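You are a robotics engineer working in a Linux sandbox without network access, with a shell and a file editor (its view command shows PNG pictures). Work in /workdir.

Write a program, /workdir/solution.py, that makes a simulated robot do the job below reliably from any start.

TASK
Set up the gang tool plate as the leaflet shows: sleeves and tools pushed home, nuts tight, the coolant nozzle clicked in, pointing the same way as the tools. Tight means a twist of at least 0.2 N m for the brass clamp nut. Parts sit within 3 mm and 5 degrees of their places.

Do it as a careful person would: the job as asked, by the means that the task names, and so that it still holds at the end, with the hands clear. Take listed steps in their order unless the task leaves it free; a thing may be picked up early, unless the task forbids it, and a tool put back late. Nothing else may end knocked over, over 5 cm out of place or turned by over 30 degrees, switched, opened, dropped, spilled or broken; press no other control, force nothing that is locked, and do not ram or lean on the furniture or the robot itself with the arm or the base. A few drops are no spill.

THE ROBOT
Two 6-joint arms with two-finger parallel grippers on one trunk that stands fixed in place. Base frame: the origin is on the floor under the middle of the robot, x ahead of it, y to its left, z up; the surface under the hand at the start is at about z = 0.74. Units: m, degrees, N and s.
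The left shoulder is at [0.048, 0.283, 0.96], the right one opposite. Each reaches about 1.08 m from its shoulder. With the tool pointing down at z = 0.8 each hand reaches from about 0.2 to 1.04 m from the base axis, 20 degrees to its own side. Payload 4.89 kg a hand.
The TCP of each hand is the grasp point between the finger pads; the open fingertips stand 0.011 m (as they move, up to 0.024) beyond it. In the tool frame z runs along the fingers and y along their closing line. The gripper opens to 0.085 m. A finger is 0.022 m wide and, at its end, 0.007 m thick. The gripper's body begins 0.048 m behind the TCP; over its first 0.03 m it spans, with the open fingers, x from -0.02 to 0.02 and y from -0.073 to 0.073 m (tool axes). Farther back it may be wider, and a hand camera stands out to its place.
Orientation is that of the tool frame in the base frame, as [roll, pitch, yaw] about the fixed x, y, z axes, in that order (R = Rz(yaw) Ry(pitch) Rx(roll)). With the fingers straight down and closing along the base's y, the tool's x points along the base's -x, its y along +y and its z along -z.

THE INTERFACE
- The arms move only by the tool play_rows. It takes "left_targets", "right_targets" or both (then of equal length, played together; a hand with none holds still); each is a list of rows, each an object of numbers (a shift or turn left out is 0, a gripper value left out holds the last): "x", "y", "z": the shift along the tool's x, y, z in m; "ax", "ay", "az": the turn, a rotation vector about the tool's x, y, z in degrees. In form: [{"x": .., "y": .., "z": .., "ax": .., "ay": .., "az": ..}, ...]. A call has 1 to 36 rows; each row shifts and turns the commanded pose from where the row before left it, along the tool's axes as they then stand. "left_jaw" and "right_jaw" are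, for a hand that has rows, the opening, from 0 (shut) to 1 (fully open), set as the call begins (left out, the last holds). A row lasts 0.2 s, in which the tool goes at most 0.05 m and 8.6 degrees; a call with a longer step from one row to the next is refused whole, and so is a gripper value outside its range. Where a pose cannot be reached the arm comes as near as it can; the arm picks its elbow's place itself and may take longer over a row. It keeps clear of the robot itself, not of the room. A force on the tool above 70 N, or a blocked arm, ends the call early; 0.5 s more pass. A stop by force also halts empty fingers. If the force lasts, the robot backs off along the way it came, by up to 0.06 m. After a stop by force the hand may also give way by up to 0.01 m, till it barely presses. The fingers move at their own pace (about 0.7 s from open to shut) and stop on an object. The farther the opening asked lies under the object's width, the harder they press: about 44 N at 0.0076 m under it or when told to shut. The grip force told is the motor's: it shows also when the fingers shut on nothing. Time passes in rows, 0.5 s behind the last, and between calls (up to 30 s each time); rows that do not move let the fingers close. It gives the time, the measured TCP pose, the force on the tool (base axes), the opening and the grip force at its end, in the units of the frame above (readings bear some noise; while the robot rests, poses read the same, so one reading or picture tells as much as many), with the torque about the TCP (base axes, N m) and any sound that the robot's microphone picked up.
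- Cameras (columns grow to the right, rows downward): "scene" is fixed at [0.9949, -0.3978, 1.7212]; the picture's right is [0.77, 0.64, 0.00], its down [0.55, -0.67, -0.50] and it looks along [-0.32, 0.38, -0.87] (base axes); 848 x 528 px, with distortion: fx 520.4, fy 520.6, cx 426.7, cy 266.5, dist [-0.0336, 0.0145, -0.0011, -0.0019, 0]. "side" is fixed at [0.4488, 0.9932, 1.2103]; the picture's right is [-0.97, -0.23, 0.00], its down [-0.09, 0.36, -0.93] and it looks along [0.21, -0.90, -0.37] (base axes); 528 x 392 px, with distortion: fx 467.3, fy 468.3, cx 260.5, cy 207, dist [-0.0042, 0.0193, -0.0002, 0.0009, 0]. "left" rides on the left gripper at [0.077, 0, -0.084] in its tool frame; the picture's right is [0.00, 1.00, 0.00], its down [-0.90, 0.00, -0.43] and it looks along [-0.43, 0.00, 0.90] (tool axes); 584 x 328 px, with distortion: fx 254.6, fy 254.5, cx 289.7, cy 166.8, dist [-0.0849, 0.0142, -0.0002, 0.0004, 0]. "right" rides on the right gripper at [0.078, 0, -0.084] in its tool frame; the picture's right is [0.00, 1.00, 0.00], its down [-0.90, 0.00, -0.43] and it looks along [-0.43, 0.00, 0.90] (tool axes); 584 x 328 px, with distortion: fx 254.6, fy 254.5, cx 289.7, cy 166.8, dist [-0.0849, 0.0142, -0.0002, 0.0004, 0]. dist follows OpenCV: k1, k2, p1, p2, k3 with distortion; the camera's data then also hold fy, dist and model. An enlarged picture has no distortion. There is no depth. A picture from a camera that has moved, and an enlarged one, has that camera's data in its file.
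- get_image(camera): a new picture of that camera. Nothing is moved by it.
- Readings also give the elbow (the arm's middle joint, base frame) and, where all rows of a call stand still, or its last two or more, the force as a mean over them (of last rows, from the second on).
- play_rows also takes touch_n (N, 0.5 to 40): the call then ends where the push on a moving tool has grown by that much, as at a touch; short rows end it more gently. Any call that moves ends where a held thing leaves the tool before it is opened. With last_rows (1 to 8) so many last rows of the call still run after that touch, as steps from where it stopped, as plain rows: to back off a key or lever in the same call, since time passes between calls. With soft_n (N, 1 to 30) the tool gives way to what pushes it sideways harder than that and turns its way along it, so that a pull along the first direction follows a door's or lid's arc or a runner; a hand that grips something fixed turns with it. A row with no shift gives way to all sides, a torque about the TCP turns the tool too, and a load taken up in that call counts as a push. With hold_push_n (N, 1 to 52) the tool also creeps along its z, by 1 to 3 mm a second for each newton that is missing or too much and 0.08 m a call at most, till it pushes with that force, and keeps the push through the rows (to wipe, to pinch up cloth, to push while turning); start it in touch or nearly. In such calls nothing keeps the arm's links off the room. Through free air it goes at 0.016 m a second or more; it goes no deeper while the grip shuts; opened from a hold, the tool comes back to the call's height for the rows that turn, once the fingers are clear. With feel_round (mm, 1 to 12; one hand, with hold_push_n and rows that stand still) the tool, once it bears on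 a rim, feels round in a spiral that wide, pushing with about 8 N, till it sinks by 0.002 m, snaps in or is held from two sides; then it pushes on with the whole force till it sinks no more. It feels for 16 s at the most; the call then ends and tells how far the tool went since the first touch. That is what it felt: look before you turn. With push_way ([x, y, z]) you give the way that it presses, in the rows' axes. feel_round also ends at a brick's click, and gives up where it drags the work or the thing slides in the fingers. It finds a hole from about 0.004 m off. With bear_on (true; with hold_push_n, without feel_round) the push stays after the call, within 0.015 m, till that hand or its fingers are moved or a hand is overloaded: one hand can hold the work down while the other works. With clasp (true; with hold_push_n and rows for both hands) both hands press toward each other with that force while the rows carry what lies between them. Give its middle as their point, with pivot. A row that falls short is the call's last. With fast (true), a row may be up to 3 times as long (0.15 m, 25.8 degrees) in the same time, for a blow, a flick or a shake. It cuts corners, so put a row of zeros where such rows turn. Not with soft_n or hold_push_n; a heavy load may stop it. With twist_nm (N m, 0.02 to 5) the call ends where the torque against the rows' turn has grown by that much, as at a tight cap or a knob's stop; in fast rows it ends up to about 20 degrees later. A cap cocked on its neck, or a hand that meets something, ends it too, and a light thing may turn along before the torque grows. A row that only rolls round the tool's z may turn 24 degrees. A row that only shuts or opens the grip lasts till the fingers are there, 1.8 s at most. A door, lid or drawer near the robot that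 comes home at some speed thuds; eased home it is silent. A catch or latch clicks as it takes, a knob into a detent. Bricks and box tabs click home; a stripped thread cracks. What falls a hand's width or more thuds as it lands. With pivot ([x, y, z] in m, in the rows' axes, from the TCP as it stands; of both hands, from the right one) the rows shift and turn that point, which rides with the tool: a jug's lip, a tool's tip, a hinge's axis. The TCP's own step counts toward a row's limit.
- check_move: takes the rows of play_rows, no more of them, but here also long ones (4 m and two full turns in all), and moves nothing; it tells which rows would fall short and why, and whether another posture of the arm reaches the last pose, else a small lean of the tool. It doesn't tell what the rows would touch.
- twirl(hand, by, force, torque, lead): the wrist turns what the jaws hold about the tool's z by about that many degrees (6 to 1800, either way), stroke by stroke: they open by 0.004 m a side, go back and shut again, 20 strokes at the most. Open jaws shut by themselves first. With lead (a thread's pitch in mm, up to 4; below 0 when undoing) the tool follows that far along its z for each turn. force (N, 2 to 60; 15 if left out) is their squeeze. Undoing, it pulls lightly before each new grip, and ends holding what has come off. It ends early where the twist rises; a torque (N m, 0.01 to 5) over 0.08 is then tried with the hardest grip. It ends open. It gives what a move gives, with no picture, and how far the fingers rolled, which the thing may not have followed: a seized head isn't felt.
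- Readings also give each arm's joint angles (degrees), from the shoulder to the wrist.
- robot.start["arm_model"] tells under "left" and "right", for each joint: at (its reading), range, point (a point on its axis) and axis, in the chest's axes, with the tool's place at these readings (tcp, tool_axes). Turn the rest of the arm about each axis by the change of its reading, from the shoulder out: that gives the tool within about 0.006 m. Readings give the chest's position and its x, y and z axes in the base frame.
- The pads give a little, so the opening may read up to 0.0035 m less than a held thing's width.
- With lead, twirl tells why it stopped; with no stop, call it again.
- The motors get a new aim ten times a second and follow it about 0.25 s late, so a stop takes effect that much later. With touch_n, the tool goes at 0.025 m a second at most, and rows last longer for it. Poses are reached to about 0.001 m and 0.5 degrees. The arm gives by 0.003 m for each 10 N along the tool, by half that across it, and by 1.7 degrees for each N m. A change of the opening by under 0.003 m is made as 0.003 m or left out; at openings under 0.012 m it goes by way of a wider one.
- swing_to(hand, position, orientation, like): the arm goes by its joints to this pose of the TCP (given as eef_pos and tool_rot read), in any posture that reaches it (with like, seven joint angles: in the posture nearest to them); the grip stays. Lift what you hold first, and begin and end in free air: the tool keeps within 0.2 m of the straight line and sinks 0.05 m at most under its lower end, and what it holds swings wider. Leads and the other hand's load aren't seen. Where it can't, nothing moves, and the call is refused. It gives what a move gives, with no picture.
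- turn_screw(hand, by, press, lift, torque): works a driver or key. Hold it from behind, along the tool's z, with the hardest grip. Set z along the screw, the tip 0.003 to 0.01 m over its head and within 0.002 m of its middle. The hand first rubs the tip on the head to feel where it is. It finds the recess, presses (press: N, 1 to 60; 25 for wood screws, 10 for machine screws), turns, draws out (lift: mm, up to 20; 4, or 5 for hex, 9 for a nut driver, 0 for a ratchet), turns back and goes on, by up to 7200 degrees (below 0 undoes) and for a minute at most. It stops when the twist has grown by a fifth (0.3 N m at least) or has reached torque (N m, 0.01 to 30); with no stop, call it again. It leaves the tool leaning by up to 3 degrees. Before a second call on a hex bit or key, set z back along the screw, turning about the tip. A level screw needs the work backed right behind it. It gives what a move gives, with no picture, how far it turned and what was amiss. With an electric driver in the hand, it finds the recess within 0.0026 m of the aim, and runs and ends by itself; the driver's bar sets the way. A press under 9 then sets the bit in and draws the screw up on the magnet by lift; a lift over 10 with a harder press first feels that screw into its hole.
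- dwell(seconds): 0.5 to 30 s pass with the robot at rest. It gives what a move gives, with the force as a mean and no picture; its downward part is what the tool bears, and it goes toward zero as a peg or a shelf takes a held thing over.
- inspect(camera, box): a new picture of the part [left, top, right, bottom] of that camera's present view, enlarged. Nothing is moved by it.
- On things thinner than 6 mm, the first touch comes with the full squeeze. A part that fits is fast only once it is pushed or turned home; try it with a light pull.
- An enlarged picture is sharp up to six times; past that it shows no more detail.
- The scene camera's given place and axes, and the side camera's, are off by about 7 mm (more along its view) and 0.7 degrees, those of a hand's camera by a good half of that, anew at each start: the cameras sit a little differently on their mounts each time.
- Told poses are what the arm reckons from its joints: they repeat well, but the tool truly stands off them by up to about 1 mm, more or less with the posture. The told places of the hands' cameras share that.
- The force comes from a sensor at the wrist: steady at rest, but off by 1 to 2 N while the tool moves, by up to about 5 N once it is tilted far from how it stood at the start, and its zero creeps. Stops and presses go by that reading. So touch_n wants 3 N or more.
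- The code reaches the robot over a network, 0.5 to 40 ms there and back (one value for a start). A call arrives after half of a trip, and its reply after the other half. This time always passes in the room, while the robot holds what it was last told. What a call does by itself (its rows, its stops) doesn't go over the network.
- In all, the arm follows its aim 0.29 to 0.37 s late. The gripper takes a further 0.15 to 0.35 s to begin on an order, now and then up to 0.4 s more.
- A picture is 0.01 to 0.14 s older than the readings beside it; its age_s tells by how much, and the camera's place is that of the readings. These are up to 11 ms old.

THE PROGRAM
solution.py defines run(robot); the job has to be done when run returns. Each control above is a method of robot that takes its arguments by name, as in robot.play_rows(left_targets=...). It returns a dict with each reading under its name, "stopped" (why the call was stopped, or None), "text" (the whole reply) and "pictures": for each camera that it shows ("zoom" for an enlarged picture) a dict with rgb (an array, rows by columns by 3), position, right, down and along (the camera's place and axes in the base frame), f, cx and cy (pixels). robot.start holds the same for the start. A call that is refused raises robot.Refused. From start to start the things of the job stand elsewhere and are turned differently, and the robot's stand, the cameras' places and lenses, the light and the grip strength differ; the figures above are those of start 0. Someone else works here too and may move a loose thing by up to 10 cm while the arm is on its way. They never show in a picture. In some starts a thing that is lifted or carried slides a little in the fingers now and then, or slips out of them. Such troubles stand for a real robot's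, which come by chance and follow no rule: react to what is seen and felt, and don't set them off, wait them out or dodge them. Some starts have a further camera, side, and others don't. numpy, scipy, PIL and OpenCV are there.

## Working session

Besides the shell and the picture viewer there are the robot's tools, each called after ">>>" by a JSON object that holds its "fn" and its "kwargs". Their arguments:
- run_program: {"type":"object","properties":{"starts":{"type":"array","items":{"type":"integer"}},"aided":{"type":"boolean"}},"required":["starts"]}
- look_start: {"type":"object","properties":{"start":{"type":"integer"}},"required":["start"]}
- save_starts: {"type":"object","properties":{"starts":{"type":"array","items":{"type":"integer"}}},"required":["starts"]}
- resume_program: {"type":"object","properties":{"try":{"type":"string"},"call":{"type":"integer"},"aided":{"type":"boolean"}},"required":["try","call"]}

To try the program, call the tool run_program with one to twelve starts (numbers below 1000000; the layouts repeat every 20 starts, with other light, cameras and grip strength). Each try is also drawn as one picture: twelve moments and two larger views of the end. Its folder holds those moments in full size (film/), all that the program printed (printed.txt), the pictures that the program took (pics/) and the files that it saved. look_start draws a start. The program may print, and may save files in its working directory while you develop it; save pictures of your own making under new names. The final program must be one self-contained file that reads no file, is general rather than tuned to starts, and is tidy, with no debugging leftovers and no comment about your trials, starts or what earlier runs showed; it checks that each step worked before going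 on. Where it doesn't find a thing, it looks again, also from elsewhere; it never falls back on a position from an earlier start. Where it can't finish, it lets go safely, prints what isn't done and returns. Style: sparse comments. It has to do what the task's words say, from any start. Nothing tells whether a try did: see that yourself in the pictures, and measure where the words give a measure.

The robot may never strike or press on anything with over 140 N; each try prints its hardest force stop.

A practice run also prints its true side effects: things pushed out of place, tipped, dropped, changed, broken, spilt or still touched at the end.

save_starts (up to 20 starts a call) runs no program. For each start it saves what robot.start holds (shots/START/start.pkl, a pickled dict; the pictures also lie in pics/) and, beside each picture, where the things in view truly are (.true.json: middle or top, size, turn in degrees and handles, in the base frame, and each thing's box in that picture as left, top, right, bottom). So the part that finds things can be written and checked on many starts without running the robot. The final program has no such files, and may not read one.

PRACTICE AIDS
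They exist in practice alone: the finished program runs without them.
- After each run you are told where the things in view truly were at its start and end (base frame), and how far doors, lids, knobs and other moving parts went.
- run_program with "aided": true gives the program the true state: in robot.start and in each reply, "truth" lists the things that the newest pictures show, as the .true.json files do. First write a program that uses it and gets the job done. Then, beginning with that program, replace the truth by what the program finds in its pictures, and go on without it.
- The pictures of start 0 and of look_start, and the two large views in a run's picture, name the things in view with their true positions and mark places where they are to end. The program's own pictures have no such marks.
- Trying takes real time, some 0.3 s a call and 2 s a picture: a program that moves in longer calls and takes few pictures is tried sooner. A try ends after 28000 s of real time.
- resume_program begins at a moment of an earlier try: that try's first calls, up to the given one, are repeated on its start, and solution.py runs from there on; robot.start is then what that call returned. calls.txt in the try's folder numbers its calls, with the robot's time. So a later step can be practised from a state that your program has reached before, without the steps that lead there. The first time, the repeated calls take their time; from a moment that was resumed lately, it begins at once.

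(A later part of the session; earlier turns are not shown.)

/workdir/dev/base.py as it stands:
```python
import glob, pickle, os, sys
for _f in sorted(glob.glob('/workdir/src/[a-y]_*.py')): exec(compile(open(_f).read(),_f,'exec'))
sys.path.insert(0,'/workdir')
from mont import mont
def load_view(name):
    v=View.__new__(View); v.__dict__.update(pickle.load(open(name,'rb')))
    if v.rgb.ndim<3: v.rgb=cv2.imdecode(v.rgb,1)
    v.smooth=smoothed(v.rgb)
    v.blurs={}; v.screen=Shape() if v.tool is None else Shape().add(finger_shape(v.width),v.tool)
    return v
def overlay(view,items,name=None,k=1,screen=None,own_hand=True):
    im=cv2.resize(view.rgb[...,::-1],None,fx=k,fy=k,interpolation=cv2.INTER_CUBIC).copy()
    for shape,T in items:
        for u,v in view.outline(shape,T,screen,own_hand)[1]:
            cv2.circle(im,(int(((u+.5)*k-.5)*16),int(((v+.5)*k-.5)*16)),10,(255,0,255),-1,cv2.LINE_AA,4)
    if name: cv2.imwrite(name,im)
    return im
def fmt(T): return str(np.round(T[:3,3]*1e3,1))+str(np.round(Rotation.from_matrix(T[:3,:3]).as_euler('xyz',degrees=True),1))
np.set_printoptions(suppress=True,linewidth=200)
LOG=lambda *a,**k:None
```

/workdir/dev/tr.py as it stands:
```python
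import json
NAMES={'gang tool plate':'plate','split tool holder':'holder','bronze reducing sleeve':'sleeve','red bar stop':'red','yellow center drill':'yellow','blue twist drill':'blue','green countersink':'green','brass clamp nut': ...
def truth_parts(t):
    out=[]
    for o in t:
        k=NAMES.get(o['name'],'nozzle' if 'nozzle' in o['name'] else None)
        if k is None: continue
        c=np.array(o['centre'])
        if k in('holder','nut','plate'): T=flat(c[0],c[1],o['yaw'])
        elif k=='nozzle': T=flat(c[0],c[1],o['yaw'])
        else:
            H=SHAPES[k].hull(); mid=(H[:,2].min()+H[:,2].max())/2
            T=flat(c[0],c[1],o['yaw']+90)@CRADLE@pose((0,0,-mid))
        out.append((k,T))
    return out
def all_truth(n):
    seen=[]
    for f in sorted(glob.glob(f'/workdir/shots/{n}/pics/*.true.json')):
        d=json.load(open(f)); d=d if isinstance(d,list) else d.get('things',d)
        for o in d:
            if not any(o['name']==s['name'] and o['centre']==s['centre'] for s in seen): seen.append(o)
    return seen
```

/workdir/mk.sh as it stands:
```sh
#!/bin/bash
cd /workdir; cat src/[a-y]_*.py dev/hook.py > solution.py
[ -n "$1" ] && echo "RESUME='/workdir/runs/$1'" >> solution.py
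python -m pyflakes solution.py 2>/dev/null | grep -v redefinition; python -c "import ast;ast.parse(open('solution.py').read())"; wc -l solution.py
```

```bash
cd /workdir && cat dev/mock.py dev/cover.py dev/st.py dev/S.sh; nproc
```

```text
"""usage: mock.py layout [seed] [p_drop] [p_move]"""
exec(open('/workdir/dev/base.py').read()); exec(open('/workdir/dev/tr.py').read())
exec(open('/workdir/dev/hook.py').read().replace("open('log.txt','w')","None"))
COL=dict(holder=(32,33,36),nut=(200,165,40),sleeve=(170,95,35),plate=(190,192,200),red=(175,30,30),yellow=(215,180,25),blue=(35,75,180),green=(25,130,60))
def paint(kind):
    S=SHAPES[kind].solids; steel=(165,165,170)
    if kind in TOOLS: cols=[COL[kind]]+[steel]*(len(S)-1)
    elif kind=='nozzle': cols=[COL['nut'],COL['nut'],COL['blue'],(210,105,30)]+[COL['blue']]*3
    else: cols=[COL[kind]]+[COL[kind] if kind!='plate' else (130,130,135)]*(len(S)-1)
    out=list(zip(S,cols)); H=Shape()
    if kind=='holder': H.rod((14,-9,-.05),(14,-9,40.05),7).rod((-7,-20.05,22),(-7,20.05,22),16.2).rod((14,11,-.05),(14,11,5),7)
    if kind=='nut': H.rod((0,0,-.05),(0,0,16.05),6.4)
    if kind=='sleeve': H.rod((0,0,-12.05),(0,0,0),10)
    if kind=='plate': H.rod((135,12,10),(135,12,16.05),8.4)
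    return out+[(s,(8,8,8)) for s in H.solids]
PAINT={k:paint(k) for k in SHAPES}
def render(C,f,cx,cy,items):
    W,H=584,328; u,v=np.meshgrid(np.arange(W),np.arange(H)); D=np.stack([(u-cx)/f,(v-cy)/f,np.ones_like(u,float)],-1)@C[:3,:3].T
    eye=C[:3,3]; depth=np.full((H,W),9.); im=np.full((H,W,3),70.); L=unit([.35,-.2,.9]); cube=np.array(list(itertools.product((-1,1),repeat=3)))
    for (F,h,rnd),col in items:
        Q=(apply(F,cube*h)-eye)@C[:3,:3]
        if Q[:,2].max()<0.01: continue
        if Q[:,2].min()<0.01: a,b=np.zeros(2,int),np.array([W,H])
        else: q=Q[:,:2]/Q[:,2:]*f+(cx,cy); a=np.clip(q.min(0)-1,0,(W,H)).astype(int); b=np.clip(q.max(0)+2,0,(W,H)).astype(int)
        if (b<=a).any(): continue
        sl=np.s_[a[1]:b[1],a[0]:b[0]]; d=D[sl]@F[:3,:3]+1e-12; o=(eye-F[:3,3])@F[:3,:3]
        t1,t2=(-h-o)/d,(h-o)/d; lo=np.minimum(t1,t2); near=lo.max(-1); far=np.maximum(t1,t2).min(-1)
        n=-np.sign(d)*(lo==near[...,None])
        if rnd:
            A=(d[...,:2]**2).sum(-1); B=d[...,:2]@o[:2]; r=np.sqrt(np.maximum(B*B-A*(o[:2]@o[:2]-h[0]**2),0)); t=(-B-r)/A
            side=t>near; near=np.maximum(near,t); far=np.minimum(far,(-B+r)/A); n=np.where(side[...,None],(o+d*near[...,None])*(1,1,0)/h[0],n)
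        hit=(near<far)&(near>0)&(near<depth[sl]); depth[sl][hit]=near[hit]
        im[sl][hit]=np.outer(0.68+0.36*(n[hit]@F[:3,:3].T@L),col)
    return np.clip(cv2.GaussianBlur(im,(0,0),0.7)+np.random.randn(H,W,3)*1.5,0,255).astype(np.uint8)
class Mock:
    class Refused(Exception): pass
    def __init__(s,st,seed,pd,pm):
        s.rng=np.random.default_rng(seed); s.pd,s.pm=pd,pm; s.t=0; s.parts=[]; s.warn=collections.Counter()
        TP=truth_parts(all_truth(st)); s.plate=[T for k,T in TP if k=='plate'][0]; s.on={}
        for k,T in TP:
            if k not in('plate','nozzle'): s.parts.append(Part(k,T,TABLE,k=='sleeve' or k in TOOLS))
        sl=[p.T for p in s.parts if p.kind=='sleeve']; s.rack=flat(*np.mean([T[:2,3] for T in sl],0),heading(sl[0][:3,2]))
        ex=max(0.86,max(apply(T,SHAPES[k].hull())[:,0].max() for k,T in TP if k=='plate')+0.03,*[p.T[0,3]+.04 for p in s.parts if abs(p.T[1,3]-s.plate[1,3])<0.24])
        s.easel=flat(ex,s.plate[1,3],0); R=Shape().box((-66,0,5),(222,230,10))
        for i,sg in itertools.product(range(4),(1,-1)):
            for x,y in((-6,13.5),(26,10),(-117,11.5),(-86,7)): R.box((x,(i-1.5)*56+sg*y,19.5),(6,3,19))
        s.rackshape=R; W=Shape().box((0,0,-20),(800,1700,40)); s.fixed=[(x,(108,128,114)) for x in Shape().add(W,flat(ex+.19-.4 if ex<0.98 else ex+.19-.4,-0.1,0)).add(W,flat(0.74,-0.1,0)).solids]
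        s.fixed+=[(x,(185,140,80)) for x in Shape().add(R,s.rack).add(Shape().box((205,0,300),(20,2000,800)),s.easel).solids]
        s.fixed+=[(x,(195,193,188)) for x in Shape().add(EASEL,s.easel).solids]
        for k,n in(('holder',4),('nut',4),('nozzle',1)):
            while sum(p.kind==k for p in s.parts)<n: s.parts.append(s.somewhere(k,np.array([0.7,0.3,0]),0.22,RESTS[k][0]))
        s.T={'left':pose((0.65,0.23,1.065),down(180)),'right':pose((0.635,-0.3,1.067),down(180))}; s.w={'left':OPEN,'right':OPEN}; s.held={'left':None,'right':None}
        s.start=s.reply(); s.start['pictures']={h:s.picture(h) for h in s.T}
    def obstacles(s,skip=None):
        S=Shape().add(s.rackshape,s.rack,False).add(EASEL,s.easel,False)
        if skip!='plate': S.add(PLATE,s.plate,False)
        for p in s.parts: S.add(p.shape,p.T,False)
        for (k,_),T in s.on.items():
            if skip!='plate': S.add(SHAPES[k],s.plate@T,False)
        return S
    def somewhere(s,k,at,r,rest):
        for i in range(999):
            p=resting(k,rest,at+s.rng.uniform(-1,1,3)*r*(1+i/50),s.rng.uniform(0,360))
            if s.obstacles().distance(apply(p.T,CLOUDS[k])).min()>0.008 and 0.42<p.T[0,3]<s.easel[0,3]-.03: return p
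    def reply(s,stopped=None,text=''):
        r=dict(t=s.t,stopped=stopped,text='chest axes'+' '*70+text+(stopped or ''),pictures={})
        for h,T in s.T.items(): r.update({h+'_eef_pos':T[:3,3].round(4).tolist(),h+'_tool_rot':Rotation.from_matrix(T[:3,:3]).as_euler('xyz',degrees=True).round(1).tolist(),h+'_grip_width':s.w[h],h+'_force':[0,0,0]})
        return r
    def picture(s,h,box=None):
        C=s.T[h]@pose((0.077,0,-0.084),np.stack([Y,unit([-.9,0,-.43]),unit([-.43,0,.9])],1)); f,cx,cy=254.6,289.7,166.8
        if box is not None:
            k=584/(box[2]-box[0]); f,cx,cy=f*k,(cx-box[0])*k,(cy-box[1])*k
        things=[(p.kind,p.T) for p in s.parts]+[('plate',s.plate)]+[(k,s.plate@T) for (k,_),T in s.on.items()]+[(x[0],s.T[a]@x[1]) for a,x in s.held.items() if x and x[0]!='plate']
        items=s.fixed+[((T@F,hh,r),c) for k,T in things for (F,hh,r),c in PAINT[k]]+[(x,(45,45,48)) for x in Shape().add(finger_shape(s.w[h]),s.T[h]).solids]
        return dict(rgb=render(C,f,cx,cy,items),f=f,cx=cx,cy=cy,position=C[:3,3],right=C[:3,0],down=C[:3,1],along=C[:3,2])
    def get_image(s,camera): return dict(s.reply(),pictures={camera:s.picture(camera)})
    def inspect(s,camera,box): return dict(s.reply(),pictures={'zoom':s.picture(camera,box)})
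    def dwell(s,seconds): return s.reply()
    def station(s,k,T):
        for st in STEPS:
            if st[0]==k and st not in s.on:
                g=s.plate@seat(*st); e=inv(g)@T; sg,L,tip=ENTRIES[k]; q=apply(e,np.array(tip)*MM)-np.array(tip)*MM
                if np.hypot(q[0],q[1])<0.005 and -0.006<-sg*q[2]<L*MM and e[2,2]>0.99: return st,-sg*q[2],np.hypot(q[0],q[1])
    def jaw(s,h,w):
        T=s.T[h]
        if s.held[h] and w>s.w[h]:
            k,G=s.held[h]; s.held[h]=None
            if k=='plate': s.plate=flat(*s.plate[:2,3],heading(s.plate[:3,0]))
            elif s.station(k,T@G):
                st,left,_=s.station(k,T@G); s.on[st]=seat(*st)@pose((0,0,-ENTRIES[k][0]*max(left,0)*(k!='holder')))
            else:
                P=T@G; rest=max(RESTS[k],key=lambda r:r[2,:3]@P[2,:3] if k in('holder','nozzle') else -abs(r[2,2]-P[2,2])); ax=2 if abs(rest[2,2])<.7 else 0
                if apply(P,CLOUDS[k])[:,2].min()>TABLE+.006: s.warn['released high '+k]+=1
                s.parts.append(Part(k,flat(*P[:2,3],heading(P[:3,ax])-heading(rest[:3,ax]))@pose((0,0,rest[2,3]),rest[:3,:3])))
        if not s.held[h] and w<s.w[h]:
            for x,k,P in [(p,p.kind,p.T) for p in s.parts]+[(st,st[0],s.plate@P) for st,P in reversed(s.on.items())]+[(None,'plate',s.plate)]:
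                Q=apply(inv(T)@P,SHAPES[k].points(0.002)); Q=Q[(abs(Q[:,0])<.0105)&(Q[:,2]<fingertip(GRIPS.get(k,(0,70))[1]*MM))&(Q[:,2]>-.015)&(abs(Q[:,1])<s.w[h]/2+.002)]
                if len(Q) and np.ptp(Q[:,1])>w:
                    G=shifted(inv(T)@P,-Y*(Q[:,1].min()+Q[:,1].max())/2); s.held[h]=(k,G); s.w[h]=np.ptp(Q[:,1])-0.0005
                    if isinstance(x,Part): s.parts.remove(x)
                    elif x: del s.on[x]
                    return
        if not s.held[h]: s.w[h]=w
    def play_rows(s,touch_n=None,feel_round=None,hold_push_n=None,push_way=None,**kw):
        h='left' if 'left_targets' in kw else 'right'; rows=kw[h+'_targets']; text=''
        if not 1<=len(rows)<=36: raise s.Refused('rows')
        for r in rows:
            if np.linalg.norm([r[k] for k in'xyz'])>.05 or np.linalg.norm([r[k] for k in('ax','ay','az')])>8.6: raise s.Refused('long row')
        if h+'_jaw' in kw: s.jaw(h,kw[h+'_jaw']*OPEN)
        if s.rng.random()<s.pm and len(rows)>6 and s.parts:
            if s.rng.random()<.15 and not s.held[h]:
                for _ in range(30):
                    P=shifted(s.plate,s.rng.uniform(-.07,.07,3)*(1,1,0))
                    if s.obstacles('plate').distance(apply(P,CLOUDS['plate'])).min()>.005: s.plate=P; print('MOVED plate',file=LOGF); break
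            else:
                p=min(s.parts,key=lambda p:apart(p.T,s.T[h]))
                if not p.cradled: s.parts.remove(p); s.parts.append(s.somewhere(p.kind,p.middle,.07,RESTS[p.kind][0])); print('MOVED',p.kind,file=LOGF)
        for r in rows:
            s.t+=.2; old=s.T[h]; T=old@pose([r[k] for k in'xyz'],Rotation.from_rotvec([r[k] for k in('ax','ay','az')],degrees=True).as_matrix())
            if posture(1 if h=='left' else -1,T) is None: s.warn['unreachable']+=1
            x=s.held[h]; low=apply(T,empty_hand(round(s.w[h],3)).ends)[:,2].min()
            if x and x[0]=='plate': s.plate=T@x[1]
            elif x:
                k,G=x; hit=s.station(k,T@G)
                if hit and hit[2]>.0016 and not feel_round: s.warn['rim '+k]+=1; return s.reply('force')
                if hit and hit[1]<(0.0058 if k=='nut' else 0) and (s.station(k,old@G) or (0,1))[1]>hit[1]:
                    s.T[h]=shifted(T,unit(old[:3,3]-T[:3,3])*((0.0058 if k=='nut' else 0)-hit[1])); return s.reply('force','heard: snap' if k=='nozzle' else '')
                if T[2,3]<old[2,3] and apply(T@G,CLOUDS[k])[:,2].min()<TABLE-.0005: return s.reply('force')
                if not hit and low>TABLE+.05 and s.rng.random()<s.pd:
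                    s.held[h]=None; s.w[h]=0; s.parts.append(s.somewhere(k,(T@G)[:3,3],.03,RESTS[k][s.rng.integers(len(RESTS[k]))*(s.rng.random()<.6)])); print('DROPPED',k,fmt(s.parts[-1].T),file=LOGF); return s.reply('left the tool')
            elif T[2,3]<old[2,3] and low<0.7688 and any(p.cradled and apart(p.T,T)<.025 for p in s.parts): return s.reply('force')
            if low<1.0:
                gap=s.obstacles('plate' if x and x[0]=='plate' else None).distance(apply(T,HP(round(s.w[h],3)))).min()
                if gap<-0.0012 or low<TABLE: s.warn['hit c%d'%DBG['calls']]+=1
            s.T[h]=T
        if feel_round and s.held[h]: s.T[h]=shifted(s.T[h],s.T[h][:3,:3]@push_way*0.001)
        return s.reply(None,text)
    def twirl(s,hand,by,**kw):
        s.jaw(hand,0); s.t+=50; x=s.held[hand]
        if not x: s.w[hand]=.03; return s.reply()
        hit=s.station('nut',s.T[hand]@x[1]); d=min(hit[1],by/360*MM); s.T[hand]=shifted(s.T[hand],-Z*d); s.jaw(hand,.037)
        return s.reply('the twist at the wrist rose to the torque asked for' if d<by/360*MM-1e-9 else None)
HP=functools.lru_cache(None)(lambda w:hand_shape(w).points(0.012))
if __name__=='__main__':
    a=sys.argv[1:]+['0','0','0']; d=f'/workdir/v/mock{a[0]}'; os.system(f'rm -rf {d}; mkdir -p {d}'); os.chdir(d); LOGF=open('log.txt','w')
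    m=Mock(int(a[0]),int(a[1]),float(a[2]),float(a[3])); run(m); print('layout',a[0],'on',len(m.on),dict(m.warn))
exec(open('/workdir/dev/st.py').read())
import time
# cover.py seed n kinds : parts at random places, pushed against whatever they meet; can the planner get them?
rng=np.random.default_rng(int(sys.argv[1])); tally=collections.Counter()
for it in range(int(sys.argv[2])):
    run=rng.choice(sorted(glob.glob('/workdir/runs/025_*'))); kind=rng.choice(sys.argv[3].split(','))
    c=re.findall(r"c(\d+) t\d+ pick \('sleeve', 0\)",open(run+'/log.txt').read())[0]
    b,p,arms=state(f'{run}/state_{c}.pkl'); b.cradles=[x for x in b.loose if x.cradled]; b.disturbed=True
    own=[x for x in b.loose if x.kind==kind]; src=own[rng.integers(len(own))]; b.loose.remove(src)
    if kind in TOOLS: b.loose=[x for x in b.loose if x.kind!='sleeve']; b.mounted.update({('sleeve',i):seat('sleeve',i) for i in range(4)})
    sl=[x for x in b.cradles if x.kind=='sleeve']; B=flat(*np.mean([x.T[:2,3] for x in sl],0),np.median([heading(x.T[:3,2]) for x in sl]))
    board=Shape().box((-80,0,5),(240,224,10)); solid=Shape().add(b.screen(src.middle,plate=False),np.eye(4)).add(b.assembly(),b.plate)
    for x in b.loose: solid.add(x.shape,x.T,edges=False)
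    for T in b.easels: solid.add(EASEL,T,edges=False)
    posts=np.vstack([apply(x.T,POSTS[x.kind]) for x in b.cradles])
    def hit(q):
        P=apply(q.T,FINE_CLOUDS[kind][::3])
        if solid.distance(P).min()<0.0003: return 'plate' if b.assembly().distance(apply(inv(b.plate),P)).min()<0.001 else 'easel' if EASEL.distance(apply(inv(b.easels[0]),P)).min()<0.001 else 'part'
        if q.floor==TABLE and board.distance(apply(inv(B),P)).min()<0.0003: return 'board'
        if q.floor>TABLE and board.distance(apply(inv(B),[q.middle*(1,1,0)+(TABLE+.005)*Z])).min()>-0.004: return 'rim'
        if q.shape.distance(apply(inv(q.T),posts)).min()<0: return 'post'
    while True:
        at=(src.middle if rng.random()<.6 else b.plate[:3,3])+rng.normal(0,.1,3); rest=RESTS[kind][0 if rng.random()<.75 else rng.integers(len(RESTS[kind]))]
        q=resting(kind,rest,at,rng.uniform(0,360))
        if board.distance(apply(inv(B),[at*(1,1,0)+(TABLE+.005)*Z])).min()<0: q=Part(kind,shifted(q.T,BOARD*Z),TABLE+BOARD)
        if not hit(q) and at[0]>0.42 and apply(inv(b.easels[0]),at)[0]<0: break
    d=np.cross(Z,q.T[:3,2])*rng.choice([-1,1])*0.001; why='free'
    for k in range(80*(abs(q.T[2,2])<.5)):
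        n=q.at(shifted(q.T,d)); why=hit(n) or 'free'
        if why!='free': break
        q=n
    b.loose.append(q); step=[s for s in STEPS if s[0]==kind][0]; t=time.time()
    if p.direct(step,q): res='direct'
    else:
        res='FAIL'
        for thing,test in p.clearings(step,q)+[(q,p.handiness(step,q))]:
            try: pk,ly=p.detour(thing,test)
            except Trouble: continue
            res='clear' if thing is not q else 'detour w%.0f upset %.0f cost %.1f'%(pk.hold.width*1e3,upset(ly.part),pk.cost); break
    tally[why,res[:6]]+=1
    if res=='FAIL' or time.time()-t>25: print(it,run[-7:],kind,fmt(q.T),q.floor,why,res,'%.0fs'%(time.time()-t),flush=True); pickle.dump((run,c,b.mounted,[(x.kind,x.T,x.floor,x.cradled) for x in b.loose]),open(f'/tmp/cov_{sys.argv[1]}_{it}.pkl','wb'))
print(sorted(tally.items()))
exec(open('/workdir/dev/sh.py').read())
def state(name):
    S=pickle.load(open(os.path.join('/workdir/runs',name),'rb')); b=Bench(); b.__dict__.update(S['bench']); b.loose=[Part(*p) for p in b.loose]; b.cradles=[Part(*p) for p in b.cradles]
    arms=[]
    for n,m in zip(('left','right'),S['aim']):
        a=Arm.__new__(Arm); a.name=n; a.side=1 if n=='left' else -1; a.aim=m; a.kind=a.hold=None; arms.append(a)
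    return b,Planner(b,arms),arms
# S RUN [c0 c1]: compact log, pokes folded
S(){ python - "$@" <<'P'
import sys,re
a,b=(int(sys.argv[2]),int(sys.argv[3])) if len(sys.argv)>2 else (0,1e9); pk=[]
for l in open(f'/workdir/runs/{sys.argv[1]}/log.txt'):
    m=re.match(r'([\d,]*) +c(\d+) t\d+ (\w+) (.*)',l)
    if not m or not a<=int(m[2])<=b: continue
    t=re.sub(r"\('(\w+)', (\d)\)",r'\1\2',m[4]); t=re.sub(r'-0\.(?=[ \]])','0',t); t=re.sub(r'\.(?=[ \]])','',t); t=re.sub(r' +',' ',t).replace('[ ','[').replace(' ]',']')
    if m[3]=='poke':
        x=re.findall(r'-?\d+\.?\d*(?:e-?\d+)?',t.split(' ',1)[1]); pk.append('%.1f,%.1f:%.1f'%(float(x[0]),float(x[1]),float(x[3]))); continue
    if pk: print('  pokes',' '.join(pk)); pk=[]
    if m[3]=='plate' and float(t.split()[0])>.6 and len(sys.argv)<5: continue
    if m[3] in('reach_in',) and len(sys.argv)<5 and abs(float(t.split()[0]))<.002: continue
    print(m[1][:3],'c'+m[2],m[3],t[:120])
if pk: print('  pokes',' '.join(pk))
P
}
2
```

```bash
cd /workdir && ./mk.sh && export OMP_NUM_THREADS=1 && (timeout 560 python dev/mock.py 3 1 0.003 0.01 > /tmp/m3.txt 2>&1 & timeout 560 python dev/mock.py 7 2 0.003 0.01 > /tmp/m7.txt 2>&1; wait); tail -n 8 /tmp/m3.txt /tmp/m7.txt; grep -hE "DROPPED|MOVED| (trouble|recovery) " v/mock3/log.txt v/mock7/log.txt | cut -c1-150
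```

```text
2580 solution.py
==> /tmp/m3.txt <==
The gang tool plate is set up.
calls 1013 t 1426.800000000051 real 389 fail {'hol0': 0.3, 'sle0': 1, 'sle1': 1.3, 'sle3': 0.6, 'stage': 0.5, 'nut0': 0.3, 'nut2': 4.6, 'nut3': 0.3, 'noz0': 0.6}
layout 3 on 17 {'hit c268': 2, 'hit c269': 21, 'hit c270': 1, 'hit c271': 1}

==> /tmp/m7.txt <==
The gang tool plate is set up.
calls 827 t 1239.6000000000377 real 208 fail {'gre3': 1, 'stage': 0.5, 'nut1': 0.3, 'nut2': 3.1, 'nut3': 1.5, 'noz0': 0.3}
layout 7 on 17 {}
DROPPED sleeve [630.2 156.9 751.9][180.   83.1 -83.8]
    c212 t152 trouble ('sleeve', 0) the sleeve has slipped out of the fingers
DROPPED sleeve [631.6 181.9 752. ][  0.    0.  -59.7]
    c269 t216 trouble ('sleeve', 1) the sleeve has slipped out of the fingers
MOVED nut
MOVED sleeve
DROPPED nut [665.6  22.2 752.4][-80.6  90.    0. ]
    c675 t878 trouble ('nut', 2) the nut has slipped out of the fingers
MOVED nut
MOVED nozzle
DROPPED green [689.4 -52.  750. ][-64.  90.   0.]
    c425 t358 trouble ('green', 3) the green has slipped out of the fingers
MOVED nozzle
DROPPED nut [784.4 538.2 740. ][ 0.   0.  49.6]
    c634 t796 trouble ('nut', 2) the nut has slipped out of the fingers
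```

```bash
cd /workdir && cat src/b_vision.py src/d_colour.py
```

```text
# ---------------------------------------------------------------- pictures and edge fitting

def widened(mask, cells):
    disc = cv2.getStructuringElement(cv2.MORPH_ELLIPSE, (2 * cells + 1, 2 * cells + 1))
    return cv2.dilate(mask.astype(np.uint8), disc) > 0


def table_colour(rgb):
    """The colour in which a picture shows the green table top."""
    ratio = rgb / rgb[..., 1:2]
    green = ((abs(ratio[..., 0] - 0.81) < 0.13) & (abs(ratio[..., 2] - 0.9) < 0.1)
             & (rgb[..., 1] > np.clip(0.65 * np.percentile(rgb[..., 1], 75), 22, 70)))
    return np.median(rgb[green], axis=0) if green.mean() > 0.03 else np.array([108.0, 128.0, 114.0])


def smoothed(rgb):
    """The picture with less grain, and brightened if it is dim."""
    smooth = cv2.GaussianBlur(rgb.astype(np.float32), (0, 0), 0.8)
    gain = float(np.clip(90 / table_colour(smooth[::3, ::3] + 1)[1], 1, 3.5))
    return smooth if gain == 1 else gain * cv2.GaussianBlur(rgb.astype(np.float32), (0, 0), 0.8 * gain ** 0.4)


def colours(rgb):
    """Masks of the colours that matter, with the light's cast taken out by way of the table top."""
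    table = table_colour(rgb)
    hue, saturation, value = cv2.split(cv2.cvtColor((rgb * (np.array([0.84, 1.0, 0.89]) / table)).astype(np.float32),
                                                    cv2.COLOR_RGB2HSV))

    def tint(low, high, least, most=1.1, dimmest=0.3):
        return ((hue - low) % 360 < (high - low) % 360) & (saturation > least) & (saturation < most) & (value > dimmest)

    masks = {"table": tint(105, 180, 0.075, 0.32, 0.5), "gold": tint(35, 66, 0.58), "bronze": tint(12, 35, 0.62),
             "wood": tint(24, 48, 0.25, 0.6), "red": tint(335, 10, 0.55, dimmest=0.25),
             "blue": tint(200, 250, 0.5, dimmest=0.25), "green": tint(105, 175, 0.38, dimmest=0.35)}
    glare = tint(42, 78, 0.12, dimmest=1.65)
    masks["gold"] |= glare
    masks["wood"] &= ~glare
    labels = cv2.connectedComponents(widened(masks["bronze"] | masks["wood"], 1).astype(np.uint8))[1]
    metal = np.bincount(labels.ravel(), masks["bronze"].ravel()) > 0.3 * np.bincount(labels.ravel())
    masks["bronze"] |= masks["wood"] & metal[labels]            # bronze that mirrors the table looks like wood
    masks["wood"] &= ~masks["bronze"]
    masks["dark"] = (value < 0.78) & (saturation < 0.42) & ~tint(105, 180, 0.075, 0.32, 0.36) & ~masks["wood"]
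    masks["pale"] = (value >= 0.62) & (saturation < 0.25) & ~masks["table"]
    return masks


class View:
    """A picture without distortion, with its camera's pose and the hand that is in front of it."""

    def __init__(self, picture, correction=None, tool=None, width=OPEN):
        rgb = np.ascontiguousarray(picture["rgb"])
        self.f, self.centre = float(picture["f"]), np.array([picture["cx"], picture["cy"]], float)
        if "dist" in picture:
            K = np.array([[self.f, 0, self.centre[0]], [0, self.f, self.centre[1]], [0, 0, 1]])
            lens = K.copy()
            lens[1, 1] = picture.get("fy", self.f)
            maps = cv2.initUndistortRectifyMap(lens, np.array(picture["dist"], float), None, K,
                                               rgb.shape[1::-1], cv2.CV_32FC1)
            rgb = cv2.remap(rgb, *maps, cv2.INTER_CUBIC, borderMode=cv2.BORDER_REPLICATE)
        self.rgb, self.size = rgb, np.array(rgb.shape[1::-1])
        self.smooth, self.blurs = smoothed(rgb), {}
        u, _, vt = np.linalg.svd(np.stack([picture[k] for k in ("right", "down", "along")], 1))
        self.told = pose(picture["position"], u @ vt)
        self.T = self.told if correction is None else self.told @ correction
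        self.tool, self.width = tool, width
        self.screen = Shape() if tool is None else Shape().add(finger_shape(width), tool)

    @property
    def eye(self):
        return self.T[:3, 3]

    def own_hand(self):
        return self.covered(finger_shape(self.width).box((0, 0, -66), (40, 146, 36)), self.tool, 5)

    def carries(self, shape, T):
        """Counts a held part as a piece of the hand."""
        self.screen.add(shape, T, edges=False)
        self.own_hand |= self.covered(shape, T, 6)

    def masks(self):
        return colours(self.smooth + 1)

    def bare(self):
        gleam = int(self.f / 70)
        bronze = ~widened(~widened(self.masks["bronze"], gleam), gleam)
        return (self.masks["table"] | self.masks["wood"] & ~bronze).astype(np.float32)

    def blurred(self, sigma):
        sigma = round(2 * sigma) / 2
        if sigma not in self.blurs:
            self.blurs[sigma] = cv2.GaussianBlur(self.smooth, (0, 0), sigma)
        return self.blurs[sigma]

    def project(self, P):
        C = (np.atleast_2d(P) - self.eye) @ self.T[:3, :3]
        return self.f * C[:, :2] / np.maximum(C[:, 2:], 1e-3) + self.centre

    def scale(self, at):
        """Pixels for each mm at this place."""
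        return self.f * MM / np.linalg.norm(at - self.eye)

    def on_level(self, uv, z):
        uv = np.atleast_2d(uv)
        d = np.c_[(uv - self.centre) / self.f, np.ones(len(uv))] @ self.T[:3, :3].T
        return self.eye + d * ((z - self.eye[2]) / np.minimum(d[:, 2:], -1e-3))

    def inside(self, uv, margin=3):
        return ((uv >= margin) & (uv <= self.size - 1 - margin)).all(-1)

    def sample(self, uv, image=None):
        uv = np.asarray(uv, np.float32)
        grid = uv.reshape(len(uv), -1, 2)
        values = cv2.remap(self.smooth if image is None else image, grid, None, cv2.INTER_LINEAR,
                           borderMode=cv2.BORDER_REPLICATE)
        return values.reshape(uv.shape[:-1] + values.shape[2:])

    def covered(self, shape, T, grow=0):
        """The pixels that a shape covers."""
        mask = np.zeros(self.rgb.shape[:2], np.uint8)
        for corners in shape.corners():
            P = apply(T, corners)
            P = P[(P - self.eye) @ self.T[:3, 2] > 0.01]
            if len(P) > 2:
                cv2.fillConvexPoly(mask, cv2.convexHull(np.round(self.project(P)).astype(np.int32)), 1)
        return widened(mask, grow)

    def outline(self, shape, T, screen=None, own_hand=True):
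        """The shape's visible edge points: in the room, in the picture, their normals and weights."""
        P, tangent, outer = shape.visible(apply(inv(T), self.eye))
        P, tangent = apply(T, P), tangent @ T[:3, :3].T
        uv = self.project(P)
        keep = self.inside(uv)
        if own_hand:
            keep &= ~self.screen.hides(self.eye, P, 0.0004)
        if screen is not None:
            keep &= ~screen.hides(self.eye, P, -0.0003)
        P, uv = P[keep], uv[keep]
        t = self.project(P + 1e-4 * tangent[keep]) - uv
        length = np.linalg.norm(t, axis=1) + 1e-9
        face_on = np.minimum(1, length * np.linalg.norm(P - self.eye, axis=1) / (1e-4 * self.f))
        return P, uv, np.c_[-t[:, 1], t[:, 0]] / length[:, None], np.where(outer[keep], 1.0, 0.5) * face_on

    def steps(self, uv, normal, offsets):
        """How sharply the colour changes across each edge point, at these offsets from it."""
        along = np.c_[normal[:, 1], -normal[:, 0]]
        at = uv[:, None] + offsets[None, :, None] * normal[:, None]
        change = sum(self.sample(at + k * along[:, None] + 0.7 * normal[:, None])
                     - self.sample(at + k * along[:, None] - 0.7 * normal[:, None]) for k in (-1.5, 0, 1.5))
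        return np.linalg.norm(change, axis=-1) / 3

    def match(self, uv, normal, reach):
        """The offset from each point to the likeliest edge, and how clear that edge is (0 to 1)."""
        offsets = np.arange(-np.ceil(reach) - 0.5, np.ceil(reach) + 0.6, 0.5)
        g = self.steps(uv, normal, offsets)
        peak = (g[:, 1:-1] >= g[:, 2:]) & (g[:, 1:-1] > g[:, :-2])
        merit = peak * np.minimum(g[:, 1:-1], 40) * np.exp(-(offsets[1:-1] / reach) ** 2)
        i, k = np.arange(len(g)), merit.argmax(1) + 1
        a, b, c = g[i, k - 1], g[i, k], g[i, k + 1]
        offset = offsets[k] + np.clip(0.25 * (a - c) / np.minimum(a - 2 * b + c, -1e-6), -0.3, 0.3)
        return offset, np.clip((b - 3) / 8, 0, 1) * peak.any(1)

    def slopes(self, P, normal):
        """How the picture of each point moves along its normal as the point moves in the room."""
        C = (P - self.eye) @ self.T[:3, :3]
        g = np.c_[normal, -(normal * C[:, :2]).sum(1) / C[:, 2]] * (self.f / C[:, 2:])
        return g @ self.T[:3, :3].T


def edge_terms(view, shape, T, reach, screen=None, own_hand=True):
    """Points, slopes, offsets and weights of the shape's edges in one view; reach is in metres."""
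    P, uv, normal, weight = view.outline(shape, T, screen, own_hand)
    if len(P) < 3:
        return np.zeros((0, 3)), np.zeros((0, 3)), np.zeros(0), np.zeros(0), 0.0, 0.0
    scale = view.f / np.linalg.norm(P - view.eye, axis=1).mean()
    pixels = max(2.0, reach * scale)
    offset, clear = view.match(uv, normal, pixels)
    agree = (weight * clear * (abs(offset) < max(1.0, 0.0003 * scale))).sum()
    return (P, view.slopes(P, normal), offset, weight * clear / (1 + (offset / (0.3 * pixels)) ** 2) ** 2,
            agree, weight.sum())


def nudged(T, step):
    return pose(T[:3, 3] + step[:3], Rotation.from_rotvec(step[3:]).as_matrix() @ T[:3, :3])


def difference(A, B):
    return np.r_[A[:3, 3] - B[:3, 3], Rotation.from_matrix(A[:3, :3] @ B[:3, :3].T).as_rotvec()]


def stiffness(slack, frame=None):
    """The weight of a prior, from its slack: mm along and degrees about the frame's axes."""
    R = np.kron(np.eye(2), np.eye(3) if frame is None else frame)
    return R @ np.diag(np.r_[np.array(slack[:3]) * MM, np.radians(slack[3:])] ** -2.0) @ R.T


def fit(views, shape, T, slack, frame=None, reach=0.003, screen=None, prior=None, own_hand=True):
    """Moves a shape onto the edges in the views; gives its pose and the share of edges that agree."""
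    prior, K = T if prior is None else prior, stiffness(slack, frame)
    agree = total = 0.0
    for r in np.r_[np.geomspace(reach, 0.0005, 6), 0.0005, 0.0005]:
        H, b, agree, total = K.copy(), K @ difference(prior, T), 0.0, 0.0
        for view in views:
            P, g, offset, weight, a, n = edge_terms(view, shape, T, r, screen, own_hand)
            J = np.c_[g, np.cross(P - T[:3, 3], g)]
            H += J.T @ (J * weight[:, None])
            b += J.T @ (offset * weight)
            agree, total = agree + a, total + n
        T = nudged(T, np.linalg.solve(H, b))
    return T, agree / max(total, 15)


def grid(*spans):
    """All shifts made of steps along the given (direction, radius, step)."""
    shifts = np.zeros((1, 3))
    for direction, radius, step in spans:
        ticks = np.arange(-round(radius / step), round(radius / step) + 1) * step
        shifts = (shifts[:, None] + ticks[None, :, None] * direction).reshape(-1, 3)
    return shifts


def slide(view, shape, T, shifts, step, screen=None, own_hand=True):
    """The shift of a shape that lays it best on the picture's edges, and how well it does."""
    P, uv, normal, weight = view.outline(shape, T, screen, own_hand)
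    if len(P) < 8:
        return T, 0.0
    keep = slice(None, None, len(P) // 120 + 1)
    P, normal, weight = P[keep], normal[keep], weight[keep]
    span = max(1.0, 0.7 * step * view.f / np.linalg.norm(P.mean(0) - view.eye))
    blur = view.blurred(0.7 * span)
    at = view.project((P[None] + shifts[:, None]).reshape(-1, 3)).reshape(len(shifts), -1, 2)
    g = np.linalg.norm(view.sample(at + span * normal, blur) - view.sample(at - span * normal, blur), axis=-1)
    merit = np.sqrt(np.minimum(g, 60)) @ weight / weight.sum()
    return shifted(T, shifts[merit.argmax()]), merit.max()


def calibrate(views):
    """The camera's true place on the hand, from views of the finger pads; None if they aren't made out."""
    marks = []
    for view in views:
        view.T, shape, R = view.told, pad_shape(view.width), view.told[:3, :3]
        shifts = grid((R[:, 0], 0.011, 0.001), (R[:, 1], 0.011, 0.001), (R[:, 2], 0.014, 0.002))
        T = slide(view, shape, view.tool, shifts, 0.001, own_hand=False)[0]
        T, score = fit([view], shape, T, (3, 3, 3, 0.5, 0.5, 0.5), reach=0.001, own_hand=False)
        if score > 0.75:
            P, uv, normal, weight = view.outline(shape, T, None, False)
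            offset, clear = view.match(uv, normal, 2.0)
            marks.append((view, apply(view.tool @ inv(T), P), uv + offset[:, None] * normal, normal,
                          weight * clear / (1 + offset ** 2) ** 2))
    if len(marks) < 2:
        return None
    K, correction = stiffness((4, 4, 4, 0.4, 0.4, 0.4)), np.eye(4)
    for spread in (60, 20, 5, 2, 1, 1):
        H, b = K.copy(), K @ difference(np.eye(4), correction)
        for view, P, uv, normal, weight in marks:
            view.T, R = view.told @ correction, view.told[:3, :3]
            g, offset = view.slopes(P, normal), ((uv - view.project(P)) * normal).sum(1)
            weight = weight / (1 + (offset / spread) ** 2)
            J = np.c_[-g @ R, -np.cross(P - view.eye, g) @ R]
            H += J.T @ (J * weight[:, None])
            b += J.T @ (offset * weight)
        correction = nudged(correction, np.linalg.solve(H, b))
    return correction


# ---------------------------------------------------------------- finding parts

# Each kind's coloured patch (mm): colour, middle, least and most half-width, how far the middle may be misjudged.
PATCHES = {
    "nozzle": ("blue", (7, 0, 64), 3, 13, 16), "blue": ("blue", (0, 0, -7), 3, 15, 4),
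    "red": ("red", (0, 0, -7), 3, 15, 4), "green": ("green", (0, 0, -7), 2.5, 15, 4),
    "sleeve": ("bronze", (0, 0, 6), 5, 20, 10), "nut": ("gold", (0, 0, 11), 4, 19, 6),
    "yellow": ("gold", (0, 0, -7), 4, 19, 4), "holder": ("dark", (0, 0, 20), 14, 48, 14),
}
PAINTED = {"nozzle": Shape(), "holder": HOLDER, "nut": NUT, "sleeve": SLEEVE,
           **{colour: Shape().rod((0, 0, -13.7), (0, 0, -0.3), 19.6) for colour in TOOLS}}
PAINTED["nozzle"].solids = [NOZZLE.solids[i] for i in (2, 4, 5, 6)]
SKINS = {kind: shape.points(0.003) for kind, shape in PAINTED.items()}
CORES = {kind: np.vstack([apply(F, grid((X, h[0] / 2, h[0] / 2), (Y, h[1] / 2, h[1] / 2), (Z, 0.7 * h[2], 0.003)))
                          for F, h, _ in shape.solids]) for kind, shape in SHAPES.items()}


class Part:
    """A loose part: at rest on a level floor, in its cradle, or askew against something."""

    def __init__(self, kind, T, floor=TABLE, cradled=False, askew=False):
        self.kind, self.shape, self.T, self.floor = kind, SHAPES[kind], T, floor
        self.cradled, self.askew = cradled, askew

    def at(self, T):
        if self.askew and self.kind not in ("holder", "nozzle"):
            T = pose(T[:3, 3], turn(Z, heading(T[:3, 2])) @ turn(Y, angle(T[:3, 2], Z)))
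        return Part(self.kind, T, self.floor, self.cradled, self.askew)

    @property
    def middle(self):
        return apply(self.T, self.shape.hull().mean(0))

    @property
    def spins(self):
        """Whether it looks the same however it is turned on its support."""
        return self.kind != "holder" and abs(self.T[2, 2]) > 0.9

    @property
    def guesses(self):
        """Its pose, and for a tool the reversed one, which looks much alike."""
        return [self.T] + [self.T @ END_FOR_END] * (self.kind in TOOLS)

    @property
    def slack(self):
        """How far it may be from its reckoned pose, given that it rests on something."""
        if self.askew:
            return 10, 10, 0.3, 1, 1, 8
        height, tilt = (0.4, 0.3) if self.cradled or self.kind in ("holder", "nut") else (0.8, 2.5)
        if self.kind == "nozzle":
            height, tilt = 0.03, 1.0
        return 10, 10, height, tilt, tilt, 0.01 if self.spins else 8


def painted_share(view, kind, T, screen=None, least=0.6):
    """How much of a part's coloured patch shows that colour; None if too little of it is in view."""
    P = apply(T, SKINS[kind][~SHAPES[kind].hides(apply(inv(T), view.eye), SKINS[kind], -0.0004)])
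    uv = view.project(P)
    shown = view.inside(uv, 0) & (view.sample(uv, view.own_hand.astype(np.float32)) < 0.5)
    if screen is not None:
        shown &= ~screen.hides(view.eye, P, -0.0002)
    if shown.mean() < least:
        return None
    mask = widened(view.masks[PATCHES[kind][0]], int(np.ceil(0.0007 * view.f / np.linalg.norm(P[0] - view.eye))))
    return view.sample(uv[shown], mask.astype(np.float32)).mean()


def blotches(view, mask, least, most, ground, blind):
    """Middles of the patches of a mask that have a part's size, lie on the ground and are in full view."""
    mask = cv2.morphologyEx(mask.astype(np.uint8), cv2.MORPH_CLOSE, np.ones((3, 3), np.uint8))
    count, labels, stats, centres = cv2.connectedComponentsWithStats(mask)
    depth = cv2.distanceTransform(mask, cv2.DIST_L2, 3)
    for k in range(1, count):
        at = view.on_level(centres[k], TABLE + 0.015)[0]
        if stats[k, 4] < 12 or not (0.28 < at[0] < 1.15 and abs(at[1]) < 0.82):
            continue
        patch, scale = labels == k, view.f * MM / ((at - view.eye) @ view.T[:3, 2])
        if not least <= depth[patch].max() / scale <= most or (patch & blind).any():
            continue
        if ground[widened(patch, int(min(12 * scale, 25))) & ~widened(patch, 3)].mean() > 0.35:
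            weight = cv2.GaussianBlur(patch.astype(np.float32), (0, 0), 14 * scale)
            yield view.on_level(cv2.minMaxLoc(weight)[3], TABLE + 0.015)[0]


def filled_share(view, kind, T):
    """How much of a part's picture shows neither table nor wood."""
    uv = view.project(apply(T, CORES[kind]))
    return (1 - view.sample(uv, view.bare))[view.inside(uv, 0)].sum() / len(uv)


def rated(views, part, screen, reach=0.003, slack=None):
    """A part fitted to the views from where it is thought to be, and a score for its edges and colours."""
    T, score = fit(views, part.shape, part.T, slack or part.slack, reach=reach, screen=screen)
    painted = np.mean([painted_share(view, part.kind, T, screen, 0.4) or 0.0 for view in views])
    filled = np.mean([filled_share(view, part.kind, T) for view in views])
    return part.at(T), score * min(1.0, painted / 0.5) * min(1.0, filled / 0.85)


def polished(view, part, screen):
    """The best of the fits that start near the part's pose."""
    found = [rated([view], part, screen)]
    if found[0][1] < 0.8:
        centre, shifts = pose(part.middle), grid((X, 0.004, 0.001), (Y, 0.004, 0.001))
        for guess, yaw in itertools.product(part.guesses, [0] if part.spins else (0, -3, 3, -6, 6)):
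            T = slide(view, part.shape, centre @ pose(R=turn(Z, yaw)) @ inv(centre) @ guess, shifts, 0.001, screen)[0]
            found.append(rated([view], part.at(T), screen))
    return max(found, key=lambda fitted: fitted[1])


def density(view, kind, at):
    """The mask of a kind's colour, blurred to the size that its patch has at this place."""
    colour, _, _, size, _ = PATCHES[kind]
    return cv2.GaussianBlur(view.masks[colour].astype(np.float32), (0, 0), 0.4 * size * view.scale(at))


def patch_pixel(view, kind, at):
    near = cv2.circle(np.zeros(view.rgb.shape[:2], np.uint8), np.round(view.project(at)[0]).astype(int).tolist(),
                      int(14 * view.scale(at)), 1, -1)
    return cv2.minMaxLoc(density(view, kind, at), near)[3]


def recognise(view, kind, at, floors, screen):
    """The best reading of the patch near this place as a resting part of this kind, and its score."""
    _, patch, _, _, play = PATCHES[kind]
    shape, best, uv = SHAPES[kind], (Part(kind, pose(at)), 0.0), patch_pixel(view, kind, at)
    shifts = grid((X, play * MM, 0.002), (Y, play * MM, 0.002))
    ways = [(rest, floor, False) for rest in RESTS[kind] for floor in floors]
    if TABLE + BOARD in floors and kind in BORED:
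        ways.insert(0, (CRADLE, TABLE, True))
    for rest, floor, cradled in ways:
        middle = apply(rest, np.array(patch) * MM)
        x, y, _ = view.on_level(uv, floor + middle[2])[0]
        tried = []
        for yaw in [0] if Part(kind, rest).spins else range(0, 360, 6):
            T, merit = slide(view, shape, flat(x, y, yaw, floor) @ shifted(rest, -middle * (1, 1, 0)), shifts, 0.002, screen)
            tried.append((T, merit * filled_share(view, kind, T)))
        tops = [tried[k] for k in range(len(tried)) if tried[k][1] >= max(tried[k - 1][1], tried[(k + 1) % len(tried)][1])]
        fits = [rated([view], Part(kind, T, floor, cradled), screen) for T, _ in sorted(tops, key=lambda top: -top[1])[:6]]
        part, score = max(fits, key=lambda fitted: fitted[1])
        if 0.25 < score < 0.8:
            part, score = polished(view, part, screen)
        score *= 1.0 if rest is ways[0][0] else 0.82
        if score > best[1]:
            best = part, score
        if best[1] > 0.8 or cradled and best[1] > 0.56:
            break
    return best


def joined(mask, uv, gap, radius):
    """Some of the pixels of a mask that hang together with this one, across small gaps."""
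    labels = cv2.connectedComponents(widened(mask, int(gap)).astype(np.uint8))[1]
    pixels = np.argwhere((labels == labels[uv[::-1]]) & mask)[:, ::-1]
    pixels = np.vstack([uv, pixels[np.linalg.norm(pixels - uv, axis=1) < radius]])
    return pixels[::len(pixels) // 100 + 1]


def silhouette(view, kind, at, screen):
    """The middle of the patch near this place, and far points behind all that hangs together with it."""
    uv, scale = patch_pixel(view, kind, at), view.scale(at)
    painted = joined(view.masks[PATCHES[kind][0]], uv, 2 * scale, 50 * scale)
    solid = widened(~widened((view.bare > 0) | view.own_hand, int(scale)), int(scale))
    behind = view.on_level(joined(solid, uv, scale, 65 * scale), TABLE)
    behind = np.vstack([view.on_level(painted[::2], TABLE), behind[~screen.hides(view.eye, behind, 0.002)]])
    return painted.mean(0), 2 * behind - view.eye


def slants(kind):
    """Ways in which a part may be tipped out of its rests."""
    found = {}
    for rest, way, tilt in itertools.product(RESTS[kind][:3], (90, 270, 0, 180), (0, 12, 24, 38)):
        R = turn(level(way), tilt) @ rest[:3, :3]
        found.setdefault(tuple(R[2].round(1)) if kind in ("holder", "nozzle") else round(angle(R[2], Z) / 11), R)
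    return found.values()


def recognise_askew(views, kind, at, screen):
    """The best reading of a patch in two views as a part at any height and slant, and its score."""
    (first, second), shape, centre = views, SHAPES[kind], pose(np.array(PATCHES[kind][1]) * MM)
    uv, behind = silhouette(first, kind, at, screen)
    ray = np.vstack([first.on_level(uv, TABLE + height) for height in np.arange(0.008, 0.08, 0.001)])
    at = ray[second.sample(second.project(ray), density(second, kind, at)).argmax()]
    uv, behind_too = silhouette(second, kind, at, screen)
    at, sight = ray[np.linalg.norm(second.project(ray) - uv, axis=1).argmin()], unit(at - first.eye)

    def covering(T):
        return np.mean([shape.hides(apply(inv(T), view.eye), apply(inv(T), P), 0.002).mean()
                        for view, P in zip(views, (behind, behind_too))])

    seeds, fits, luck = [], [], np.random.default_rng(0)
    for R, yaw, depth in itertools.product(slants(kind), range(0, 360, 6), (-0.005, 0, 0.005)):
        T = pose(at + depth * sight, turn(Z, yaw) @ R) @ inv(centre)
        P = apply(T, CLOUDS[kind])
        spill = np.mean([view.sample(view.project(P), view.bare) for view in views])
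        seeds.append(((spill - 1) * covering(T) * (P[:, 2].min() > TABLE - 0.006), Part(kind, T, askew=True)))
    parents = [part for _, part in by_cost(seeds)[:80]]
    for spread in (0.3, 1.5, 1, 1, 0.5):
        for parent in parents:
            step = np.r_[luck.normal(0, 0.0012, 3) + luck.normal(0, 0.002) * sight, luck.normal(0, 0.05, 3)]
            start = parent.at(nudged(parent.T @ centre, spread * step) @ inv(centre))
            part, score = rated(views, start, screen, 0.002, (10, 10, 10, 8, 8, 8))
            fits.append((-score * covering(part.T) ** 2, part, score))
        fits, leaders = by_cost(fits), []
        for _, part, _ in fits:
            if all(np.linalg.norm(difference(part.T, other.T)[3:]) > 0.2 for other in leaders[:4]):
                leaders.append(part)
        parents = 5 * leaders[:4] + 10 * leaders[:1]
    return fits[0][1:]
```

```bash
cd /workdir && awk '/c25[0-9] |c26[0-9] |c27[0-9] |DROPPED sleeve/' v/mock3/log.txt | cut -c1-170 | head -30; grep -E " moved " v/mock3/log.txt v/mock7/log.txt | cut -c1-140 | tail -42
```

```text
DROPPED sleeve [630.2 156.9 751.9][180.   83.1 -83.8]
069 c250 t191 near sleeve 0.791 [-0.1  0.   0.1][0.  0.  0.1]
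    c253 t192 reach_in 1.77e-05 force
    c254 t193 closed sleeve 0.0235 [0. 0. 0.][-0.  0.  0.]
070 c258 t197 held sleeve 0.752 [ 0.2  0.  -0.1][0.  0.2 0. ]
    c263 t200 closed sleeve 0.0235 [-0.1 -0.  -0. ][ 0. -0.  0.]
071 c266 t208 held sleeve 0.802 [-0.1  0.  -0.1][-0.  0. -0.]
072 c266 t208 plate 0.795 [ 0.3 -0.   0. ][0.  0.  0.1]
DROPPED sleeve [631.6 181.9 752. ][  0.    0.  -59.7]
    c269 t216 poke ('sleeve', 1) [-0.032 -0.013 -0.   ] 10.5 4 [0. 0. 0.]
    c269 t216 trouble ('sleeve', 1) the sleeve has slipped out of the fingers
073 c275 t219 identify ['sleeve'] [0.633 0.182 0.755] sleeve[631.4 181.9 752.2][0.2 0.9 0. ]0.74 0.741
074 c277 t220 plate 0.814 [-0.  -0.1  0. ][0.  0.  0.1]
075 c277 t220 measure ('sleeve', 1) 0.155 0 [  0.    0.  -15.1][-0. -0.  0.]
    c277 t220 detour sleeve left [637.1 185.  766.6][ 179.2  -21.6 -149.7] [526.1 123.3 766.5][179.8 -20.9 165.1]
v/mock3/log.txt:    c101 t45 moved ('holder', 0) the plate has been moved to where there is room
v/mock3/log.txt:    c300 t240 moved ('sleeve', 1) a part has been laid somewhere else
v/mock3/log.txt:    c386 t331 moved ('sleeve', 3) a part has been laid somewhere else
v/mock3/log.txt:    c393 t339 moved ('sleeve', 3) the sleeve isn't where it was
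v/mock3/log.txt:    c591 t519 moved ('nut', 0) the nut lies differently
v/mock3/log.txt:    c658 t859 moved ('nut', 2) the nut lies differently
v/mock3/log.txt:    c662 t866 moved ('nut', 2) the nut lies differently
v/mock3/log.txt:    c690 t891 moved ('nut', 2) the nut lies differently
v/mock3/log.txt:    c711 t904 moved ('nut', 2) a part has been laid somewhere else
v/mock3/log.txt:    c716 t906 moved ('nut', 2) the nut lies differently
v/mock3/log.txt:    c741 t926 moved ('nut', 2) a part has been laid somewhere else
v/mock3/log.txt:    c747 t936 moved ('nut', 2) the nut lies differently
v/mock3/log.txt:    c768 t949 moved ('nut', 2) a part has been laid somewhere else
v/mock3/log.txt:    c789 t961 moved ('nut', 2) a part has been laid somewhere else
v/mock3/log.txt:    c797 t965 moved ('nut', 2) the nut lies differently
v/mock3/log.txt:    c818 t977 moved ('nut', 2) a part has been laid somewhere else
v/mock3/log.txt:    c839 t989 moved ('nut', 2) a part has been laid somewhere else
v/mock3/log.txt:    c878 t1160 moved ('nut', 3) the nut isn't where it was
v/mock3/log.txt:    c955 t1360 moved ('nozzle', 0) the nozzle lies differently
v/mock3/log.txt:    c974 t1379 moved ('nozzle', 0) a part has been laid somewhere else
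v/mock7/log.txt:    c505 t563 moved ('nut', 1) the nut lies differently
v/mock7/log.txt:    c542 t735 moved ('nut', 2) the nut lies differently
v/mock7/log.txt:    c561 t746 moved ('nut', 2) a part has been laid somewhere else
v/mock7/log.txt:    c567 t748 moved ('nut', 2) the nut lies differently
v/mock7/log.txt:    c586 t759 moved ('nut', 2) a part has been laid somewhere else
v/mock7/log.txt:    c594 t766 moved ('nut', 2) the nut lies differently
v/mock7/log.txt:    c599 t771 moved ('nut', 2) the nut lies differently
v/mock7/log.txt:    c620 t785 moved ('nut', 2) a part has been laid somewhere else
v/mock7/log.txt:    c694 t985 moved ('nut', 3) a part has been laid somewhere else
v/mock7/log.txt:    c700 t986 moved ('nut', 3) the nut lies differently
v/mock7/log.txt:    c703 t987 moved ('nut', 3) the nut lies differently
v/mock7/log.txt:    c706 t988 moved ('nut', 3) the nut lies differently
v/mock7/log.txt:    c727 t1002 moved ('nut', 3) a part has been laid somewhere else
v/mock7/log.txt:    c787 t1192 moved ('nozzle', 0) a part has been laid somewhere else
```

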